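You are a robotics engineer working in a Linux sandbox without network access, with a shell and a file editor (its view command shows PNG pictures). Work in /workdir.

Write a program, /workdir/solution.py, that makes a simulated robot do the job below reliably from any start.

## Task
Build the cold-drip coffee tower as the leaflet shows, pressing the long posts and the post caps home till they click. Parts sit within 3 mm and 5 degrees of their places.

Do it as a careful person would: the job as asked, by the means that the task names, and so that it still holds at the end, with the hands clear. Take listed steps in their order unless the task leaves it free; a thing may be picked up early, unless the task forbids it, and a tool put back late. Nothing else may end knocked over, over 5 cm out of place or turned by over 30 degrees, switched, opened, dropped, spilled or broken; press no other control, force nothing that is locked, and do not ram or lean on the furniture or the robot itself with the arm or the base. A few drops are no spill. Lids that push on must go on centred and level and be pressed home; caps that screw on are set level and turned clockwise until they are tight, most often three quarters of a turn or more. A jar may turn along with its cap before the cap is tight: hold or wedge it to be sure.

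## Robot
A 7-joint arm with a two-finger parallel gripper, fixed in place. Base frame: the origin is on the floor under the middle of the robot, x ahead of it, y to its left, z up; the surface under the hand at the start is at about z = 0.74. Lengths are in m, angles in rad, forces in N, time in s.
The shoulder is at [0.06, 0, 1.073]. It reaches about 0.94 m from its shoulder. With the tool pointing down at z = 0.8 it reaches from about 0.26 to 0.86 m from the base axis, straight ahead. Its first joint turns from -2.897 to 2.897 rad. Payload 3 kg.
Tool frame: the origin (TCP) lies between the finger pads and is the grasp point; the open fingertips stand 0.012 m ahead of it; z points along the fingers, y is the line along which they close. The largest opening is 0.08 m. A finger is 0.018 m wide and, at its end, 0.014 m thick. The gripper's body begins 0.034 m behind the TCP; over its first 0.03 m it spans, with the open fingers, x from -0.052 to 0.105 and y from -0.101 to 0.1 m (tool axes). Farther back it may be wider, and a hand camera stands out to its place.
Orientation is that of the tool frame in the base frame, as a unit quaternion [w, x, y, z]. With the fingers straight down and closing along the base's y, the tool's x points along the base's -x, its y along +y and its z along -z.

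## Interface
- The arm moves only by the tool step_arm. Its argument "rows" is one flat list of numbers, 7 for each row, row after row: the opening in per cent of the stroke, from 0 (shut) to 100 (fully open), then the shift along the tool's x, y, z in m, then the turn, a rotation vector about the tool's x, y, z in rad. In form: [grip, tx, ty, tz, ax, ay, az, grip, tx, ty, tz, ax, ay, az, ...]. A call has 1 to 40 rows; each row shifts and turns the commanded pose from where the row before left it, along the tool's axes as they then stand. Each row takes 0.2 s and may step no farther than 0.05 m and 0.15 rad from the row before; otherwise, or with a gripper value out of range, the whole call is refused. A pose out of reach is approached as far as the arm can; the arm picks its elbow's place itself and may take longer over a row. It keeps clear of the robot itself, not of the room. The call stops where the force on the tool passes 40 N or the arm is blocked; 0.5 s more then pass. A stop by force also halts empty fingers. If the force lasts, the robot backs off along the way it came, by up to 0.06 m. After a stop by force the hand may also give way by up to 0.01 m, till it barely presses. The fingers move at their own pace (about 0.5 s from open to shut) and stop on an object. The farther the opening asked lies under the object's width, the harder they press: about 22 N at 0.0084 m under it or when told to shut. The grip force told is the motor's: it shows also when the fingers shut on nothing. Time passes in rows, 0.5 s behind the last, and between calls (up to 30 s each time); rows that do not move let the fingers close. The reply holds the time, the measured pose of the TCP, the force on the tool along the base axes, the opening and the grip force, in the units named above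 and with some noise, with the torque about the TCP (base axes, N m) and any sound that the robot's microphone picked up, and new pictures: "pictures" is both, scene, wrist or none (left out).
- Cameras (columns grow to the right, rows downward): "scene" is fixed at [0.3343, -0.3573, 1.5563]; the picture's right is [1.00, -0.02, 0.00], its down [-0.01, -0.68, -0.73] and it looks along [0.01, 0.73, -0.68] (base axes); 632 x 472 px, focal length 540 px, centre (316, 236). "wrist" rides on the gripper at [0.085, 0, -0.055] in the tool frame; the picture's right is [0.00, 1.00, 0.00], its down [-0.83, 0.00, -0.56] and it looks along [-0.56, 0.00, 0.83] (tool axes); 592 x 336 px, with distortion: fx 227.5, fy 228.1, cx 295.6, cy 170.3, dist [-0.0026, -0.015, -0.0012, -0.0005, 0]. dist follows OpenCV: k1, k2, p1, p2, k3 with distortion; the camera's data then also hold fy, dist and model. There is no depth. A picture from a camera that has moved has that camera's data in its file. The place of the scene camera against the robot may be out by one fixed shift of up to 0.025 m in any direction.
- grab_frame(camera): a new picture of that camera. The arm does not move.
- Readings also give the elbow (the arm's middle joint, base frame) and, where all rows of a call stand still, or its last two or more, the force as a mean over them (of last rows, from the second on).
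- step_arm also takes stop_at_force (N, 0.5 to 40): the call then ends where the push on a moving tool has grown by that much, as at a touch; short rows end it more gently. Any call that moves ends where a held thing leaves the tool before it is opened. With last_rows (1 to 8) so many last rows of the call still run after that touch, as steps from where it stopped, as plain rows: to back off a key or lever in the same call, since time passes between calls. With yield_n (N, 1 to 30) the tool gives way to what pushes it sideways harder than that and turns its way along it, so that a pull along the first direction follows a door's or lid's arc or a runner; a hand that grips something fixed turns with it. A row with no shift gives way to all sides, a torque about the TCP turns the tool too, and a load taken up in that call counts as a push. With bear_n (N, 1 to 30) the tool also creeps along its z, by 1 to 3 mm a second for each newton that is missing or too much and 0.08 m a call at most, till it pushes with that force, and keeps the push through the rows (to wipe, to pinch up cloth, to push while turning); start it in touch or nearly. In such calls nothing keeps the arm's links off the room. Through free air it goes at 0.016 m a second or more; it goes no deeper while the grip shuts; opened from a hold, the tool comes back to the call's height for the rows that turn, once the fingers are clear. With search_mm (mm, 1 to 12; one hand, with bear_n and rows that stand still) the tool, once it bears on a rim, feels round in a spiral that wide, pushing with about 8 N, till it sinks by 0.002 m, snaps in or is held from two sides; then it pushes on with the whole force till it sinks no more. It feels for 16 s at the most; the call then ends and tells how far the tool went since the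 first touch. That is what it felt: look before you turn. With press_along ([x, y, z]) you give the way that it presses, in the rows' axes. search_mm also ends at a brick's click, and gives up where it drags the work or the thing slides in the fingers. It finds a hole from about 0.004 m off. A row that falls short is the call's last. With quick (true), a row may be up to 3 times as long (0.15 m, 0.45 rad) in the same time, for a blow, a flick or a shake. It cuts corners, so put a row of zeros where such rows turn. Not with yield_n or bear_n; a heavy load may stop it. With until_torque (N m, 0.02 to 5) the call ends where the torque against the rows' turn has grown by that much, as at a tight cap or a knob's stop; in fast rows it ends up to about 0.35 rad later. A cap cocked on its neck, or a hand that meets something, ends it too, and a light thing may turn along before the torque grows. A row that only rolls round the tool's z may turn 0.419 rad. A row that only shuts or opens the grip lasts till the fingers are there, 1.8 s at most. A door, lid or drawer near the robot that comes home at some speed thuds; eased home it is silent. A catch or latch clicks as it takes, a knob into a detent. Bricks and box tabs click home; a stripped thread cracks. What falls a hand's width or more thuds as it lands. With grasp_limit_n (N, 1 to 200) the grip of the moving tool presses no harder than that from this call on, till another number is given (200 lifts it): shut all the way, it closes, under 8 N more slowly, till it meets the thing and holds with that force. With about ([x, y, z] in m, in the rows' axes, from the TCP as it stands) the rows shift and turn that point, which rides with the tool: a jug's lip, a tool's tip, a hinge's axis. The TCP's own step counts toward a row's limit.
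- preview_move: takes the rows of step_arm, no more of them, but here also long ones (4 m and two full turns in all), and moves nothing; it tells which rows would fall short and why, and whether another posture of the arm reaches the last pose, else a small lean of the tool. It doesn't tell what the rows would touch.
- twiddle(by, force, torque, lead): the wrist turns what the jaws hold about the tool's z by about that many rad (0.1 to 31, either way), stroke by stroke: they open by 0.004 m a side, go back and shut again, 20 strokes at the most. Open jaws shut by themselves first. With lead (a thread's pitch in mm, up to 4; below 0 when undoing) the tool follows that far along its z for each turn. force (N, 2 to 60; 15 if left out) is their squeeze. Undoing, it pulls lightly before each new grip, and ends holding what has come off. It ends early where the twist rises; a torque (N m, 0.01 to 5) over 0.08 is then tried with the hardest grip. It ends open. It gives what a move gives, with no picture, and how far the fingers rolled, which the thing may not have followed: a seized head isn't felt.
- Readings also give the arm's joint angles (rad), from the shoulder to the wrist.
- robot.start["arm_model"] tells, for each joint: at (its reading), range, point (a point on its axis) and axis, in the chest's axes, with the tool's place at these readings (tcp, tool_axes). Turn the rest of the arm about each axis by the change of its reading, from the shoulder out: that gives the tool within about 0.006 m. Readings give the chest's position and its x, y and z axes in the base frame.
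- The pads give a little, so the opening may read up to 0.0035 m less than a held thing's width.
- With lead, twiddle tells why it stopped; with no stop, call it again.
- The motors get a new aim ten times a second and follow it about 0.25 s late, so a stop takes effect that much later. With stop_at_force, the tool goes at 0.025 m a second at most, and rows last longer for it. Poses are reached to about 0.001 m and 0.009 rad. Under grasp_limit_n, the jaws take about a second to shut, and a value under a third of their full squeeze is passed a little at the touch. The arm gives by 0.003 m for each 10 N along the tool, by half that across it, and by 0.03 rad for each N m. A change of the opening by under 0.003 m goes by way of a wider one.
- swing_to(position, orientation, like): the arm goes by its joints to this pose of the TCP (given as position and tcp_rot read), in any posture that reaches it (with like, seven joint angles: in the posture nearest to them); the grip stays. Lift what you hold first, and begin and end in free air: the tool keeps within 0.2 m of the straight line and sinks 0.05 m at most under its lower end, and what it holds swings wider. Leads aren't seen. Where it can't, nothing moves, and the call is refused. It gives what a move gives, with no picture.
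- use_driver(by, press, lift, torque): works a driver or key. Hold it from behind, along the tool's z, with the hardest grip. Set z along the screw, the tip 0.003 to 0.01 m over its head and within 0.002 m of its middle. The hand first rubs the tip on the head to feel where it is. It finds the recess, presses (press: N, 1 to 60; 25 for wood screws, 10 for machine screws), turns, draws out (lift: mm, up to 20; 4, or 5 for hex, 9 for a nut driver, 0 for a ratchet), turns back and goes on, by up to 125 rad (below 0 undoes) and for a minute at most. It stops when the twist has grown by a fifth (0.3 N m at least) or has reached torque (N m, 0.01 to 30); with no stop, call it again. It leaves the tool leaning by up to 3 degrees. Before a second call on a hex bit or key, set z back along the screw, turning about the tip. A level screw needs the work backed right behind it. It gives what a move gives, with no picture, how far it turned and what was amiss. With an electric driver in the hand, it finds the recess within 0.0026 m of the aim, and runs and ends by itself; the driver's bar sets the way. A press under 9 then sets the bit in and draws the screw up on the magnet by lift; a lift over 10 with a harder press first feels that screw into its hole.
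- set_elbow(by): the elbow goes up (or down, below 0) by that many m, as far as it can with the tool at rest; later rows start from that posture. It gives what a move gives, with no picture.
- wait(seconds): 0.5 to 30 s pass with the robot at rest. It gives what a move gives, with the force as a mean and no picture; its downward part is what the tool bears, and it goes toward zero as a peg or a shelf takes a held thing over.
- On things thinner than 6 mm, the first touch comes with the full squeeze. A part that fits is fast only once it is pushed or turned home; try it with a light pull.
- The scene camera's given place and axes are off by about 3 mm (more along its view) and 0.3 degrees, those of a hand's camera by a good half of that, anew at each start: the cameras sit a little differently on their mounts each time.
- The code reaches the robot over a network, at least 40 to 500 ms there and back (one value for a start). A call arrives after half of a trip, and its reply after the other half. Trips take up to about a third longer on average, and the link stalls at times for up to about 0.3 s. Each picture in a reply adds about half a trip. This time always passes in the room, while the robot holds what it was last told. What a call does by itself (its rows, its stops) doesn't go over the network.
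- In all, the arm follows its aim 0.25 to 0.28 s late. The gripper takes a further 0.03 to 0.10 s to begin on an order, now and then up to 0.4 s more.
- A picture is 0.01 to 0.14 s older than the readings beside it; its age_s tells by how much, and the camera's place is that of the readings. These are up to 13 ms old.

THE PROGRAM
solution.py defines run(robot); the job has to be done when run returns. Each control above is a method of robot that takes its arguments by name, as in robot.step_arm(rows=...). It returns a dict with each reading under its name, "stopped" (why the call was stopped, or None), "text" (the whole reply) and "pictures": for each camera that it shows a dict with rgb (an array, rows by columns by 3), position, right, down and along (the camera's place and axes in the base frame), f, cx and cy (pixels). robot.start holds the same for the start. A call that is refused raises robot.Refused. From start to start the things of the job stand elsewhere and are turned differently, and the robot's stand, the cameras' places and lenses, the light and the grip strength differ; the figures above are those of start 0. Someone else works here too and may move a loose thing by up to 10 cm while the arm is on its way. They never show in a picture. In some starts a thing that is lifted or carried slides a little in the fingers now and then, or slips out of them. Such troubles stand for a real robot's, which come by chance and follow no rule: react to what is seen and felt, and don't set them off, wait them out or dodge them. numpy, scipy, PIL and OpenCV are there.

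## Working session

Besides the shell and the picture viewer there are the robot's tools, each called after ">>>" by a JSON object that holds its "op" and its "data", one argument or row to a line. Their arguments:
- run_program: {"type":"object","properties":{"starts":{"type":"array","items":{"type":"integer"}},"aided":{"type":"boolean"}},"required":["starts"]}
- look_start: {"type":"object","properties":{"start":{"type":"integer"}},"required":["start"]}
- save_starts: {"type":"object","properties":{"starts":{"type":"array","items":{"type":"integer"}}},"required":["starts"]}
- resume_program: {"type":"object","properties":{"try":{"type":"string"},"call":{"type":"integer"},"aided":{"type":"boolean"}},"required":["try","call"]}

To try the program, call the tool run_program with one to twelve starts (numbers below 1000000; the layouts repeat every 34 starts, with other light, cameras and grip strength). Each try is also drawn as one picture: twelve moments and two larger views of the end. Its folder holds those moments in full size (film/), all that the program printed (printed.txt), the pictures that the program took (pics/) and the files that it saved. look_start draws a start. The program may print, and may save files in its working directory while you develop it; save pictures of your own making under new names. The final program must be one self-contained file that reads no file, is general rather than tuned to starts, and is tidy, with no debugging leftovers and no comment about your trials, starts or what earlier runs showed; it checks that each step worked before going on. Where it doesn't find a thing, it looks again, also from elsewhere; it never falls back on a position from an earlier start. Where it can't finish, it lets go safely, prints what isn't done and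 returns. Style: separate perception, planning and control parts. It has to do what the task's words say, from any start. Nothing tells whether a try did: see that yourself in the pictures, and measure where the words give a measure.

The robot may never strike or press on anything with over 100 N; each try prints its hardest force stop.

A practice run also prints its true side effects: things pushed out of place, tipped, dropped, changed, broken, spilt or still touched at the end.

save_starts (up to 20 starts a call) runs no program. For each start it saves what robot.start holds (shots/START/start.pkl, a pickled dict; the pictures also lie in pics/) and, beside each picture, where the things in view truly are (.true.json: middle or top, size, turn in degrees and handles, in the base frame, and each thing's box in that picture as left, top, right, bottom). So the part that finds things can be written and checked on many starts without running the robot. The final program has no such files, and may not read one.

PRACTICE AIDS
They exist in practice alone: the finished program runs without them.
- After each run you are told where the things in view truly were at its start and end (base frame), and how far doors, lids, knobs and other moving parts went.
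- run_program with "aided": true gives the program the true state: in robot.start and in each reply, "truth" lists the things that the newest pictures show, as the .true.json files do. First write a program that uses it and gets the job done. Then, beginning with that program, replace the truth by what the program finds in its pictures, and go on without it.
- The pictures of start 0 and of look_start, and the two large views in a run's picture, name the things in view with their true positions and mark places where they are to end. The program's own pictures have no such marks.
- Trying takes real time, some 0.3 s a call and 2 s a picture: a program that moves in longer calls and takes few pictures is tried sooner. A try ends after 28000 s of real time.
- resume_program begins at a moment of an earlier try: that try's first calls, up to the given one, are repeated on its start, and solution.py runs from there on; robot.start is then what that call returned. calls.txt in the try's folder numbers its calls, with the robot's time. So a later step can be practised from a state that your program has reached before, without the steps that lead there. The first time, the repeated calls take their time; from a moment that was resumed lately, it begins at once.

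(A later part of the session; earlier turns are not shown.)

```bash
cd /workdir; ls; wc -l src/*.py dev/*.py; cat dev/mk.sh; cat src/a_geom.py src/b_shape.py src/c_kit.py
```

```text
dev
pics
runs
shots
solution.py
src
start0
view
   102 src/a_geom.py
    85 src/b_shape.py
   121 src/c_kit.py
   175 src/d_view.py
   267 src/e_find.py
   323 src/f_plan.py
    92 src/g_arm.py
   298 src/h_job.py
    50 dev/P.py
    21 dev/cal.py
    28 dev/cal2.py
    27 dev/cal3.py
    19 dev/col.py
    65 dev/debug.py
    20 dev/det.py
    19 dev/inh.py
     8 dev/lay.py
     9 dev/lay2.py
    18 dev/lean.py
    45 dev/lib0.py
    51 dev/lib1.py
   107 dev/lib2.py
     7 dev/m1.py
    18 dev/main_survey.py
    18 dev/meas.py
    13 dev/mont.py
    10 dev/nd.py
    16 dev/ov.py
    15 dev/ov2.py
    24 dev/plan.py
    14 dev/prof.py
    15 dev/resume.py
    45 dev/shape.py
    10 dev/shape2.py
    13 dev/show.py
     9 dev/t.py
  2177 total
#!/bin/bash
cd /workdir; cat src/*.py dev/debug.py $@ > solution.py; python -c "import solution" && echo built
"""Builds the cold-drip coffee tower in the order of its leaflet.

Sections: geometry, the kit, perception, planning, control, the job.
"""
from copy import copy
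from dataclasses import dataclass, field, replace
from functools import cached_property

import cv2
import numpy as np
from scipy import ndimage
from scipy.spatial.transform import Rotation

# ============================================================== geometry

MM = 1e-3
DEG = np.pi / 180
UP = np.array([0.0, 0.0, 1.0])


def rotation(vector):
    return cv2.Rodrigues(np.asarray(vector, float))[0]


def turn_of(matrix):
    return Rotation.from_matrix(matrix).as_rotvec()


def unit(v):
    v = np.asarray(v, float)
    return v / np.maximum(np.linalg.norm(v, axis=-1, keepdims=True), 1e-12)


def norm(v):
    return float(np.linalg.norm(v))


def wrap(angle, period=2 * np.pi):
    return (angle + period / 2) % period - period / 2


def heading(angle):
    return np.array([np.cos(angle), np.sin(angle), 0.0])


def swing_between(a, b):
    """The least rotation that takes the unit vector a to b."""
    axis = np.cross(a, b)
    return rotation(unit(axis) * np.arctan2(norm(axis), a @ b))


class Pose:
    """A rigid placement: rotation matrix R and origin p."""

    def __init__(self, p=(0, 0, 0), R=None):
        self.p = np.array(p, float)
        self.R = np.eye(3) if R is None else np.array(R, float)

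    def __matmul__(self, other):
        return Pose(self.R @ other.p + self.p, self.R @ other.R)

    def __call__(self, points):
        return np.asarray(points) @ self.R.T + self.p

    def inverse(self):
        return Pose(-self.R.T @ self.p, self.R.T)

    def shifted(self, by):
        return Pose(self.p + by, self.R)

    def nudged(self, six):
        """Shifted and turned in its own axes."""
        return self @ Pose(six[:3], rotation(six[3:6]))

    @property
    def axis(self):
        return self.R[:, 2]

    @property
    def yaw(self):
        return float(np.arctan2(self.R[1, 0], self.R[0, 0]))

    @property
    def lean(self):
        return float(np.arccos(np.clip(self.R[2, 2], -1, 1)))


def standing(point, yaw=0.0):
    return Pose(point, rotation(UP * yaw))


def hand_down(yaw, pitch=0.0):
    """The tool pointing down, its camera looking toward yaw; a pitch above zero swings the fingers that way."""
    return rotation(UP * yaw) @ rotation([0, -pitch, 0]) @ np.diag([-1.0, 1.0, -1.0])


def between(a, b, share):
    return Pose(a.p + share * (b.p - a.p), a.R @ rotation(share * turn_of(a.R.T @ b.R)))


def flat(v):
    return np.asarray(v) * [1, 1, 0]


# ============================================================== the kit

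class Lathe:
    """A solid of revolution. Its section is a closed polygon of (radius, height) corners in mm, counter-clockwise.

    Its edges in a picture are its silhouettes and the rings at the corners listed in marks.
    """

    def __init__(self, section, marks=(), centre=(0, 0, 0), clear=False, hollow=False):
        self.corners = np.array(section, float) * MM
        self.marks, self.clear, self.hollow = marks, clear, hollow
        self.centre = np.array(centre, float) * MM
        sides = np.roll(self.corners, -1, 0) - self.corners
        self.normals = unit(np.c_[sides[:, 1], -sides[:, 0]])
        self.low, self.high = self.corners[:, 1].min(), self.corners[:, 1].max()
        self.radius = self.corners[:, 0].max()
        self.cell = 0.25 * MM
        cells = np.round((self.corners - [0, self.low]) / self.cell).astype(np.int32) + [0, 4]
        filled = np.zeros((cells[:, 1].max() + 5, cells[:, 0].max() + 5), np.uint8)
        self.filled = cv2.erode(cv2.fillPoly(filled, [cells], 1), np.ones((3, 3), np.uint8)) > 0

    def hides(self, points, eye):
        """Which of the points lie behind this solid, seen from the eye."""
        if self.clear or self.hollow:
            return np.zeros(len(points), bool)
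        start = points - self.centre
        ray = unit(eye - points)
        flat = np.maximum((ray[:, :2] ** 2).sum(1), 1e-9)
        mid = -(start[:, :2] * ray[:, :2]).sum(1) / flat
        half = np.sqrt(np.maximum(mid ** 2 - ((start[:, :2] ** 2).sum(1) - self.radius ** 2) / flat, 0))
        rise = np.where(np.abs(ray[:, 2]) < 1e-6, 1e-6, ray[:, 2])
        ends = np.sort([(self.low - start[:, 2]) / rise, (self.high - start[:, 2]) / rise], 0)
        first = np.maximum(np.maximum(mid - half, ends[0]), 0)
        last = np.minimum(np.minimum(mid + half, ends[1]), np.linalg.norm(eye - points, axis=1))
        hidden = np.zeros(len(points), bool)
        met = last > first
        along = first[met, None] + (last - first)[met, None] * np.linspace(0.02, 0.98, 24)
        path = start[met, None] + along[..., None] * ray[met, None]
        row = np.clip((path[..., 2] - self.low) / self.cell + 4.5, 0, self.filled.shape[0] - 1).astype(int)
        col = np.clip(np.hypot(path[..., 0], path[..., 1]) / self.cell + 0.5, 0, self.filled.shape[1] - 1).astype(int)
        hidden[met] = self.filled[row, col].any(1)
        return hidden

    def edges(self, eye, spacing):
        """Points on the edges seen from the eye, their tangents and the outward directions there."""
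        eye = eye - self.centre
        found = []
        for i, (r, z) in enumerate(self.corners):
            before, after = self.normals[i - 1], self.normals[i]
            r1, z1 = self.corners[(i + 1) % len(self.corners)]
            convex = before[0] * after[1] - before[1] * after[0] > 0
            if r > 0 and (i in self.marks or (convex and not self.hollow)):
                angle = np.linspace(0, 2 * np.pi, max(12, int(2 * np.pi * r / spacing)), endpoint=False)
                out = np.c_[np.cos(angle), np.sin(angle), 0 * angle]
                ring = r * out + z * UP
                facing = [((n[0] * out + n[1] * UP) * (eye - ring)).sum(1) > 0 for n in (before, after)]
                keep = facing[0] ^ facing[1]
                if i in self.marks:
                    keep = facing[0] | facing[1] | self.clear
                both = before + after
                found.append((ring[keep], np.cross(UP, out)[keep], (both[0] * out + both[1] * UP)[keep]))
            if after[0] > 0.05 and max(r, r1) > 0 and not self.hollow:
                cosine = (r + after[1] / after[0] * (z - eye[2])) / max(np.hypot(*eye[:2]), 1e-9)
                if abs(cosine) < 1:
                    for side in (-1, 1):
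                        out = heading(np.arctan2(eye[1], eye[0]) + side * np.arccos(cosine))
                        a, b = r * out + z * UP, r1 * out + z1 * UP
                        count = max(1, int(norm(np.cross(b - a, unit(eye - a))) / spacing))
                        line = a + (np.arange(count)[:, None] + 0.5) / count * (b - a)
                        found.append((line, np.tile(unit(b - a), (count, 1)),
                                      np.tile(after[0] * out + after[1] * UP, (count, 1))))
        points, tangents, outward = (np.vstack(column) for column in zip(*found))
        return points + self.centre, tangents, outward


def solid(*outer, **options):
    """A lathe that is filled up to its axis, from its outer corners, bottom to top."""
    return Lathe([*outer, (0, outer[-1][1]), (0, outer[0][1])], **options)


def bore(radius, top, centre):
    """The mouth of a hole."""
    return Lathe([(radius + 1, top), (radius, top), (radius, top - 1)], marks=(1,), centre=centre, hollow=True)


@dataclass(eq=False)
class Kind:
    """One sort of part. Its measures are in mm, heights counted from its foot.

    rings are circles (radius, height) that stand out in a picture from above, and
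    patches are areas (inner radius, outer radius, height, tint) of a known colour.
    """
    name: str
    count: int
    lathes: list
    patches: list
    rings: list = ()
    usual: float = 0    # the score that its rings and patches usually reach
    raised: float = 0   # how far its foot stands over the table before it is used
    width: float = 0    # its width where the fingers hold it
    hold: float = 0     # how low the fingertips may reach on it
    entry: float = 0    # how deep it sinks into its seat

    @property
    def height(self):
        return max(lathe.high for lathe in self.lathes)

    @property
    def radius(self):
        return max(lathe.radius for lathe in self.lathes)


# Tints against the white table: lightness, red over blue, and green over both, as logarithms.
WALNUT, CORK, BRASS = (-1.22, 0.47, -0.04), (-0.47, 0.57, 0.05), (-0.6, 0.9, 0.25)
BLACK, STEEL, MESH = (-1.5, -0.06, -0.02), (-0.59, -0.05, -0.01), (-0.24, 0.04, 0.01)
GLASS, DEEP_GLASS, COLLAR = (-0.22, -0.05, 0.02), (-0.41, -0.04, 0.02), (-1.0, -0.04, 0.0)

SOCKETS = np.array([66 * heading(k * 120 * DEG) for k in range(3)])

BASE = Kind('tower base', 1,
            [Lathe([(84, 3), (84, 22), (39.8, 22), (39.8, 17), (0, 17), (0, 3)]), *(bore(5.1, 22, s) for s in SOCKETS)],
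            rings=[(84, 20), (39, 20)], usual=0.55, patches=[(44, 78, 20, WALNUT), (0, 34, 20, CORK)])
SHELF = Kind('round shelf', 2,
             [Lathe([(84, 0), (84, 12), (28.3, 12), (28.3, 0)]), *(bore(5.7, 12, s) for s in SOCKETS)],
             rings=[(84, 8), (28, 8)], usual=0.68, patches=[(34, 78, 8, WALNUT)], width=55.7, hold=2.5, entry=25)
LONG_POST = Kind('long post', 3,
                 [solid((3.8, 0), (5, 1.5), (5, 13), (10, 13), (10, 164), (5, 164), (5, 187), (3.3, 189))],
                 patches=[(0, 5, 45, WALNUT), (0, 5, 95, WALNUT), (0, 5, 155, WALNUT)],
                 raised=5, width=10, hold=165, entry=13)
SHORT_POST = Kind('short post', 3,
                  [solid((10, 0), (10, 16), (10, 106), (5, 106), (5, 127), (3.3, 129), marks=(1,))],
                  patches=[(0, 5, 32, WALNUT), (0, 5, 82, WALNUT)],
                  raised=18, width=10, hold=108, entry=13)
NEEDLE = Kind('valve needle', 1, [solid((0.5, 0), (3, 9), (3, 109), (8, 109), (8, 126.5), (7, 127.5))],
              patches=[(0, 5, 116, BRASS)], raised=4, width=16, hold=111, entry=107)
CAP = Kind('post cap', 3, [solid((10, 0), (10, 16.4), (5.1, 22))],
           rings=[(10, 8)], usual=0.25, patches=[(0, 7, 8, BRASS)], width=20, hold=3, entry=11)
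FILTER = Kind('filter disc', 1, [solid((21, 0), (22, 1.5), (22, 5), (2.5, 5), (2.5, 44), (7, 44), (7, 57.5))],
              rings=[(22, 4), (7, 50)], usual=0.26, patches=[(8, 18, 4, MESH)], width=14, hold=51, entry=67)
SHOWER_LID = Kind('shower lid', 1,
                  [Lathe([(22, 0), (23, 1.5), (23, 7), (28, 7), (28, 19), (25, 19), (21, 3), (0, 3), (0, 0)], marks=(5,))],
                  rings=[(24.5, 20)], usual=0.55, patches=[(0, 20, 14, STEEL)], width=56, hold=8, entry=7)
FUNNEL_LID = Kind('funnel lid', 1, [solid((20, 0), (22, 2), (22, 8), (27.8, 8), (27.8, 19), (26.8, 20))],
                  rings=[(28, 14)], usual=0.65, patches=[(0, 23, 14, BLACK)], width=55, hold=9, entry=8)
FLASK_LID = Kind('flask lid', 1, [solid((20, 0), (22, 2), (22, 8), (28.8, 8), (28.8, 19), (27.8, 20)), bore(4.5, 20, (0, 0, 0))],
                 rings=[(29, 14)], usual=0.62, patches=[(7, 24, 14, WALNUT)], width=57, hold=9, entry=8)
CARAFE = Kind('glass carafe', 1,
              [solid((36, 0), (38.8, 3), (38.8, 52), (32, 70), (25.8, 86.3), (25.8, 105), marks=(5,), clear=True)],
              rings=[(38, 4), (38.8, 50), (25, 100)], usual=0.35, patches=[(0, 30, 50, GLASS)], width=51.6, hold=91, entry=5)
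CYLINDER = Kind('grounds cylinder', 1,
                [Lathe([(34, 17.6), (34, 25.3), (27.6, 25.3), (27.6, 17.6)]),
                 solid((27.5, 25.3), (27.5, 74.6), marks=(1,), clear=True)],
                rings=[(34, 20), (27, 75)], usual=0.33, patches=[(28, 33, 20, COLLAR), (0, 20, 50, DEEP_GLASS)],
                width=55, hold=58, entry=17.5)
FLASK = Kind('water flask', 1,
             [Lathe([(34.1, 15.3), (34.1, 21), (27.5, 21), (27.5, 15.3)]),
              solid((27.7, 21), (33.5, 27), (41.2, 38), (45.7, 48), (45.5, 58), (44.1, 68), (36.4, 78), (27.2, 87.7),
                    (27.2, 104.6), marks=(8,), clear=True)],
             rings=[(34, 20), (45.7, 50), (26.5, 100)], usual=0.26, patches=[(0, 38, 50, GLASS)], width=54.4, hold=90, entry=15.3)

KINDS = [BASE, SHELF, LONG_POST, SHORT_POST, FLASK, CARAFE, CYLINDER,
         FUNNEL_LID, FLASK_LID, SHOWER_LID, FILTER, NEEDLE, CAP]
RACK_SLOTS = [(LONG_POST, -38, 56), (LONG_POST, 22, 56), (LONG_POST, 82, 56),
              (SHORT_POST, -56, 0), (SHORT_POST, 0, 0), (SHORT_POST, 56, 0), (NEEDLE, 109, 0)]
RACK_TOP = np.array([(u, v, 18, 22) for u in np.linspace(-60, 115, 8) for v in (-6, 27, 60)] + [(109, 0, 52, 9)])
TABLE = 0.74
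STROKE = 0.08


@dataclass(eq=False)
class Part:
    kind: Kind
    pose: Pose          # of its foot
    slot: tuple = None  # its place in the rack, while it stands there


def racked(rack, slots):
    return [Part(kind, rack @ Pose(np.array([u, v, kind.raised]) * MM), (kind, u, v)) for kind, u, v in slots]


@dataclass
class Step:
    """One line of the leaflet: a kind goes on the part that guides it, its foot that many mm over the table."""
    kind: Kind
    guide: Kind
    height: float
    socket: bool = False
    clicks: bool = False
    drop: float = 1.5   # how far over its seat it is let go, to settle by its own weight


LEAFLET = [*[Step(LONG_POST, BASE, 9.5, socket=True, clicks=True, drop=3)] * 3,
           Step(CARAFE, BASE, 17.2),
           Step(FUNNEL_LID, CARAFE, 114.2),
           Step(SHELF, LONG_POST, 172.5),
           Step(CYLINDER, SHELF, 166.5),
           Step(FILTER, CYLINDER, 174, drop=18),
           Step(SHOWER_LID, CYLINDER, 234.5),
           *[Step(SHORT_POST, SHELF, 184.2, socket=True)] * 3,
           Step(SHELF, SHORT_POST, 289.8),
           *[Step(CAP, SHELF, 301.5, socket=True, clicks=True, drop=0)] * 3,
           Step(FLASK, SHELF, 285.7),
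           Step(FLASK_LID, FLASK, 382.3),
           Step(NEEDLE, FLASK_LID, 295)]
```

```bash
cd /workdir; cat src/g_arm.py src/h_job.py
```

```text
# ============================================================== control

class Trouble(Exception):
    """A step did not work."""


class Dropped(Trouble):
    """The part has left the fingers."""


class Arm:
    """Moves the tool, and keeps track of what it was told and of what it felt and heard."""

    def __init__(self, robot):
        self.robot = robot
        self.heard = []
        self.note(robot.start)
        self.aim = self.tool
        self.jaws = STROKE

    def note(self, reply):
        self.reply = reply
        w, x, y, z = reply['tcp_rot']
        self.tool = Pose(reply['position'], Rotation.from_quat([x, y, z, w]).as_matrix())
        self.force = np.array(reply.get('mean force', reply['contact_force']))
        self.opening = reply['grip_width']
        for line in reply['text'].splitlines():
            if line.startswith('heard:'):
                self.heard += line[6:].replace(',', ' ').split()

    def send(self, poses, **options):
        """One call with a row for each pose. Tells whether it ended at a touch that was asked for."""
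        rows = []
        for last, pose in zip([self.aim] + poses, poses):
            step = last.inverse() @ pose
            rows += [100 * self.jaws / STROKE, *step.p, *turn_of(step.R)]
        self.note(self.robot.step_arm(rows=[float(number) for number in rows], **options))
        began, self.aim = self.aim, poses[-1]
        stopped = self.reply['stopped']
        if stopped and 'as was asked' in self.reply['text']:
            way = unit(self.aim.p - began.p)
            self.aim = Pose(began.p + way * (way @ (self.tool.p - began.p)), began.R)
            return True
        if stopped or 'out of reach' in self.reply['text']:
            self.aim = self.tool
            if 'left the tool' in self.reply['text']:
                raise Dropped('the part slipped out of the fingers')
            raise Trouble(f'the arm was stopped ({stopped or "out of reach"})')
        return False

    def steps(self, poses, stride):
        steps = []
        for last, pose in zip([self.aim] + poses, poses):
            count = int(max(norm(pose.p - last.p) / stride, norm(turn_of(last.R.T @ pose.R)) / 0.14)) + 1
            steps += [between(last, pose, (k + 1) / count) for k in range(count)]
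        return steps

    def move(self, *poses, stride=0.04, rest=0, **options):
        """Goes through the poses in free air."""
        steps = self.steps(list(poses), stride) + [poses[-1]] * rest
        while len(steps) > 40:
            self.send(steps[:30])
            steps = steps[30:]
        self.send(steps, **options)

    def feel(self, shift, force, stride=0.002):
        """Goes straight on, slowly, until the shift is made or the tool meets that force. Tells whether it did."""
        steps = self.steps([self.aim.shifted(shift)], stride) if norm(shift) > 0.5 * MM else []
        return any(self.send(steps[k:k + 40], stop_at_force=force) for k in range(0, len(steps), 40))

    def correct(self, pose, share=1.0):
        """Makes the move that the readings show to be left to a pose nearby, or a share of it."""
        self.move(Pose(self.aim.p + share * (pose.p - self.tool.p),
                       rotation(share * turn_of(pose.R @ self.tool.R.T)) @ self.aim.R), stride=0.02, rest=1)

    def settle_at(self, pose, tolerance):
        for share in (1.0, 0.7, 0.6, 0.5):
            left = pose.p - self.tool.p
            if norm(left * [1, 1, 0.5]) < tolerance and norm(turn_of(pose.R @ self.tool.R.T)) < 0.008:
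                break
            self.correct(pose, share)

    def set_jaws(self, opening):
        self.jaws = min(opening, STROKE)
        self.send([self.aim])

    def picture(self, *poses, stride=0.04):
        """What the hand camera shows once the tool has gone through the poses and come to rest."""
        self.move(*(poses or [self.aim]), stride=stride, rest=3 if poses else 0, pictures='wrist')
        return self.reply['pictures']['wrist']


# ============================================================== the job

LOOK_HEIGHT = 15 * MM
CLOSE_REACHES = (12, 8, 5, 3, 2, 1.5)
TOUCH, NUDGE, CLICK_FORCES = 3.5, 8, (14, 22, 30)
HOPS = np.array([(0, 0), (2, 0), (-2, 0), (0, 2), (0, -2), (4, 0), (-4, 0)]) * MM
ATTEMPTS = 4


class Missing(Trouble):
    """A part is not where it was last seen."""

    def __init__(self, part):
        super().__init__(f'the {part.kind.name} is not where it was')
        self.part = part


class Builder:
    def __init__(self, robot):
        self.arm, self.bench = Arm(robot), Bench()
        self.scene = View(robot.start['pictures']['scene'])
        self.correction = np.zeros(6)
        self.slots = list(RACK_SLOTS)
        self.held = None
        self.way = None

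    # ---------------------------------------------------------- getting about

    def load(self):
        balls = fingers(self.arm.jaws if self.held is None else self.arm.opening)
        return balls if self.held is None else np.vstack([balls, carried(self.held.kind, self.held.pose)])

    def raised(self, pose, margin):
        """The pose, as much higher as it takes for the arm and its load to be clear of everything."""
        balls = np.vstack([robot_balls(pose), placed(self.load(), pose)])
        return pose.shifted(rise_needed(balls, obstacles(self.bench), margin) * UP)

    def travel(self, goal):
        """Goes up, across and down to the goal, feeling its way on the last stretch."""
        poses = route(self.arm.aim, goal, obstacles(self.bench), self.load())
        if poses is None:
            raise Trouble('the arm has no clear way')
        self.arm.move(poses[0], *poses[:-1])
        if self.arm.feel(goal.p - self.arm.aim.p, 5, stride=0.005):
            raise Trouble('the hand met something on its way down')

    # ---------------------------------------------------------- looking

    def view(self, *poses):
        view = View(self.arm.picture(*poses), self.arm.tool, self.arm.opening)
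        view.camera = view.given.nudged(self.correction)
        return view

    def views_from(self, poses):
        """A view from each pose, or from over it. Poses that the arm cannot get to are left out."""
        self.arm.jaws = 4 * MM
        views = []
        for pose in poses:
            way = route(self.arm.aim, self.raised(within_reach(pose), 0.04), obstacles(self.bench), self.load())
            if way:
                views.append(self.view(way[0], *way))
        return views

    def find_base(self):
        """Roughly where the base is: from the scene camera, or else by looking round."""
        guesses = Chart([self.scene], SHOULDER, 0.9).guesses(BASE, 1)
        ahead = azimuth(self.arm.tool.p)
        for turn in (0, -70, 70):
            if not guesses:
                views = self.views_from(survey_poses(polar(0.55, ahead + turn * DEG, TABLE))[0])
                guesses = Chart(views, SHOULDER, 0.9).guesses(BASE, 1)
        if not guesses:
            raise Trouble('the tower base is nowhere to be seen')
        return guesses[0][0]

    def survey(self):
        """Looks over the whole table, calibrates the hand camera on the base, and finds the parts."""
        middle = self.find_base()
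        near, between_rows, far = survey_poses(middle)
        views = self.views_from(near + between_rows)
        twins = self.views_from([pose.nudged([0, shift, 0, 0, 0, 0]) for pose in far for shift in (-0.015, 0.015)])
        views += twins[::2]
        seen = views
        for _ in range(ATTEMPTS):
            middle = next((point for point, _ in Chart(seen, middle, 0.25).guesses(BASE, 1)), middle)
            seen = self.views_from(poses_round(middle, 0.24))
            base = Part(BASE, standing(middle))
            base.pose = standing(middle, socket_yaw(seen, base))
            self.correction, base.pose, fit = calibrate(seen + best_views(views, base, 4), base)
            if fit.support > 0.6:
                break
        else:
            raise Trouble('the tower base could not be measured')
        for view in views + twins + seen:
            view.camera = view.given.nudged(self.correction)
        self.bench.tower = [base]
        self.bench.take_in(Chart(views + seen, middle, 0.7), self.slots)
        self.bench.clutter = clutter_in(zip(twins[::2], twins[1::2]), self.bench.parts)
        self.search(views + seen)
        self.bench.clutter = clutter_in(zip(twins[::2], twins[1::2]), self.bench.parts)
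        self.bench.spots = [flat(part.pose.p) + TABLE * UP for part in self.bench.parts]

    def search(self, views=(), near=None):
        """Looks for whatever is missing: near a point first, then over the whole table from two sides."""
        middle = self.bench.tower[0].pose.p
        if near is not None and self.bench.missing():
            self.bench.take_in(Chart(self.views_from(poses_round(near, 0.26)), near, 0.25), self.slots)
        views = list(views)
        for turned in (np.pi, 0.0):
            if self.bench.missing():
                views += self.views_from([pose for row in survey_poses(middle, turned) for pose in row])
                self.bench.take_in(Chart(views, middle, 0.7), self.slots)

    def measure_tower(self, view):
        """Follows the tower if it has slid a little. Tells whether it was seen."""
        held = [Part(self.held.kind, view.tool @ self.held.pose)] if self.held else []
        motion, fit = locate([view], self.bench.tower, self.bench.loose + held, 2 * MM, 0.02, CLOSE_REACHES[1:])
        if fit.support > 0.4:
            self.bench.move_tower(motion)
        return fit.support > 0.4

    # ---------------------------------------------------------- handling

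    def take(self, way):
        """Looks at the part once more from just over it, grips it and lifts it."""
        part, kind, arm = way.part, way.part.kind, self.arm
        over = (kind.height - kind.hold * MM + LOOK_HEIGHT) * UP
        arm.jaws = kind.width * MM + 2 * JAW_GAP
        self.travel(way.take.on(kind, part.pose.p).shifted(over))
        motion, fit = locate([self.view()], [part], self.bench.parts, 4 * MM, 0.03 * (kind is SHELF), CLOSE_REACHES)
        if fit.support < 0.45:
            raise Missing(part)
        part.pose = motion @ part.pose
        way.take.yaw += motion.yaw
        tool = way.take.on(kind, part.pose.p)
        arm.correct(tool.shifted(over))
        if arm.feel(-over, TOUCH, stride=0.005):
            arm.move(tool.shifted(over))
            raise Missing(part)
        arm.settle_at(tool, 1.0 * MM)
        arm.set_jaws(0)
        if abs(arm.opening - (kind.width - 0.8) * MM) > 2.5 * MM:
            arm.set_jaws(kind.width * MM + 2 * JAW_GAP)
            arm.move(tool.shifted(over), stride=0.01)
            raise Missing(part)
        self.held, self.way = Part(kind, arm.tool.inverse() @ part.pose), way
        self.bench.loose.remove(part)
        self.slots = [slot for slot in self.slots if slot != part.slot]
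        view = self.view(*(arm.aim.shifted(rise * MM * UP) for rise in (4, 10, 18, 30)))
        self.held.pose = locate_in_hand(view, kind, self.held.pose)

    def upright_at(self, goal, grip):
        """The tool's pose, near that grip, at which the held part stands upright at the goal."""
        grasp, R = self.held.pose, hand_down(grip.yaw, grip.pitch)
        R = swing_between(R @ grasp.axis, UP) @ R
        if self.held.kind is SHELF:
            R = rotation(UP * wrap(goal.yaw - Pose(R=R @ grasp.R).yaw, 120 * DEG)) @ R
        return Pose(goal.p - R @ grasp.p, R)

    def height_over(self, goal):
        return (self.arm.tool @ self.held.pose).p[2] - goal.p[2]

    def lower_into(self, goal, grip, entry, beyond=4 * MM):
        """Lowers the held part to the goal. Where it catches on a rim, it is lifted and tried a little to the side."""
        arm = self.arm
        for along, across in HOPS:
            self.held.pose = locate_in_hand(self.view(), self.held.kind, self.held.pose)
            tool = self.upright_at(goal, grip)
            arm.settle_at(tool.shifted((entry + 4 * MM) * UP + along * heading(grip.yaw)
                                       + across * heading(grip.yaw + np.pi / 2)), 0.6 * MM)
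            for force, stride in ((TOUCH, 2 * MM), (NUDGE, 1 * MM)):
                arm.feel(-(self.height_over(goal) + beyond) * UP, force, stride)
                if self.height_over(goal) < 1.6 * MM:
                    return
            arm.move(arm.aim.shifted((entry + HOVER - self.height_over(goal)) * UP), stride=0.005, rest=2)
        raise Trouble(f'the {self.held.kind.name} does not go in')

    def press(self, part, until_click):
        """Presses down on a part of the tower with the shut fingers; harder and harder if a click is due."""
        arm, tool = self.arm, pressing_pose(part, self.bench)
        if tool is None:
            raise Trouble(f'the hand cannot get at the {part.kind.name}')
        arm.jaws = 0
        self.travel(tool.shifted(8 * MM * UP))
        arm.settle_at(tool.shifted(5 * MM * UP), 1.0 * MM)
        for force in CLICK_FORCES:
            arm.feel((tool.p[2] - arm.tool.p[2] - 14 * MM) * UP, force, stride=0.001)
            if not until_click or 'snap' in arm.heard:
                break
        arm.move(tool.shifted(20 * MM * UP), stride=0.01)
        if until_click and 'snap' not in arm.heard:
            raise Trouble(f'the {part.kind.name} does not click')

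    def secure(self):
        """Presses all three pillars home again if a joint was heard to come loose."""
        for _ in range(ATTEMPTS):
            if 'pop' not in self.arm.heard:
                return
            self.arm.heard.clear()
            for part in pillar_tops(self.bench.tower):
                self.press(part, until_click=False)

    def let_go(self):
        """Opens the fingers and draws them up off the part. Returns the part where it was left."""
        kind, arm = self.held.kind, self.arm
        pose = arm.tool @ self.held.pose
        self.held = None
        arm.set_jaws(kind.width * MM + 2 * RELEASE_GAP)
        rise = kind.height - kind.hold * MM + 0.01
        arm.move(arm.aim.shifted(rise * UP), arm.aim.shifted(np.clip(headroom(arm.aim), rise, rise + 0.035) * UP), stride=0.01)
        return Part(kind, standing(pose.p, pose.yaw))

    def fit(self, step, way):
        """Brings the held part over the tower, measures both, and puts it in."""
        kind, arm = step.kind, self.arm
        entry = (kind.entry - step.drop) * MM
        hover = self.upright_at(way.goal, way.put).shifted((entry + HOVER) * UP)
        aside = -2 * way.put.side * RING_GRIP * hover.R[:, 1]
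        self.travel(self.raised(within_reach(hover.shifted(aside)), 0.02))
        view = self.view()
        self.held.pose = locate_in_hand(view, kind, self.held.pose)
        if not self.measure_tower(view):
            raise Trouble('the tower is not where it was')
        seat = min(seats(step, self.bench.tower), key=lambda pose: norm(pose.p - way.goal.p))
        goal, grip = seat.shifted(step.drop * MM * UP), replace(way.put, yaw=way.put.yaw + seat.yaw - way.goal.yaw)
        hover = self.upright_at(goal, grip).shifted((entry + HOVER) * UP)
        down = max(arm.tool.p[2] - hover.p[2], 0) * UP
        arm.correct(hover.shifted(down))
        if arm.feel(-down, TOUCH, stride=0.005):
            raise Trouble(f'the {kind.name} met something on its way down')
        arm.heard = [sound for sound in arm.heard if sound != 'snap']
        self.lower_into(goal, grip, entry, 0.0 if step.drop else 4 * MM)
        part = self.let_go()
        part.pose = standing(seat.p, part.pose.yaw)
        self.bench.tower.append(part)
        view = self.view()
        self.measure_tower(view)
        motion, fit = locate([view], [part], self.bench.parts, 1.5 * MM, 0.01 * (kind is SHELF))
        part.pose = motion @ part.pose
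        if step.clicks and 'snap' not in arm.heard:
            self.press(part, until_click=True)

    def set_down(self, goal, grip, slot=None):
        """Stands the held part on the table, or back in its slot of the rack."""
        entry = 14 * MM if slot else 0.0
        self.travel(self.upright_at(goal, grip).shifted((entry + HOVER) * UP))
        self.lower_into(goal, grip, entry)
        part = self.let_go()
        self.bench.loose.append(Part(part.kind, standing(flat(part.pose.p) + goal.p[2] * UP, part.pose.yaw), slot))
        self.slots += [slot] if slot else []

    # ---------------------------------------------------------- the steps

    def move_aside(self, part):
        way = best_transfer(part, free_spots(part, self.bench), self.bench)
        if way:
            self.take(way)
            self.set_down(way.goal, way.put)

    def add(self, step):
        way = plan_step(step, self.bench)
        if way is None:
            for part in [part for part in self.bench.loose if part.kind is step.kind][:1]:
                self.move_aside(part)
            way = plan_step(step, self.bench)
        if way is None:
            raise Trouble(f'there is no {step.kind.name} that the hand can bring')
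        self.take(way)
        self.fit(step, way)

    def persist(self, action, *arguments):
        for _ in range(ATTEMPTS):
            try:
                return action(*arguments)
            except Missing as trouble:
                print(trouble)
                self.bench.loose.remove(trouble.part)
                self.search(near=trouble.part.pose.p)
        raise Trouble('too many attempts')

    def build(self):
        self.survey()
        for part in stranded(LEAFLET, self.bench):
            self.move_aside(part)
        for step in LEAFLET:
            self.persist(self.add, step)
        self.travel(Pose(polar(0.35, azimuth(self.bench.tower[0].pose.p) + 40 * DEG, 1.2),
                         hand_down(azimuth(self.bench.tower[0].pose.p) + 40 * DEG)))


def run(robot):
    builder = Builder(robot)
    try:
        builder.build()
    except Trouble as trouble:
        print(f'Not done: {trouble}')
```

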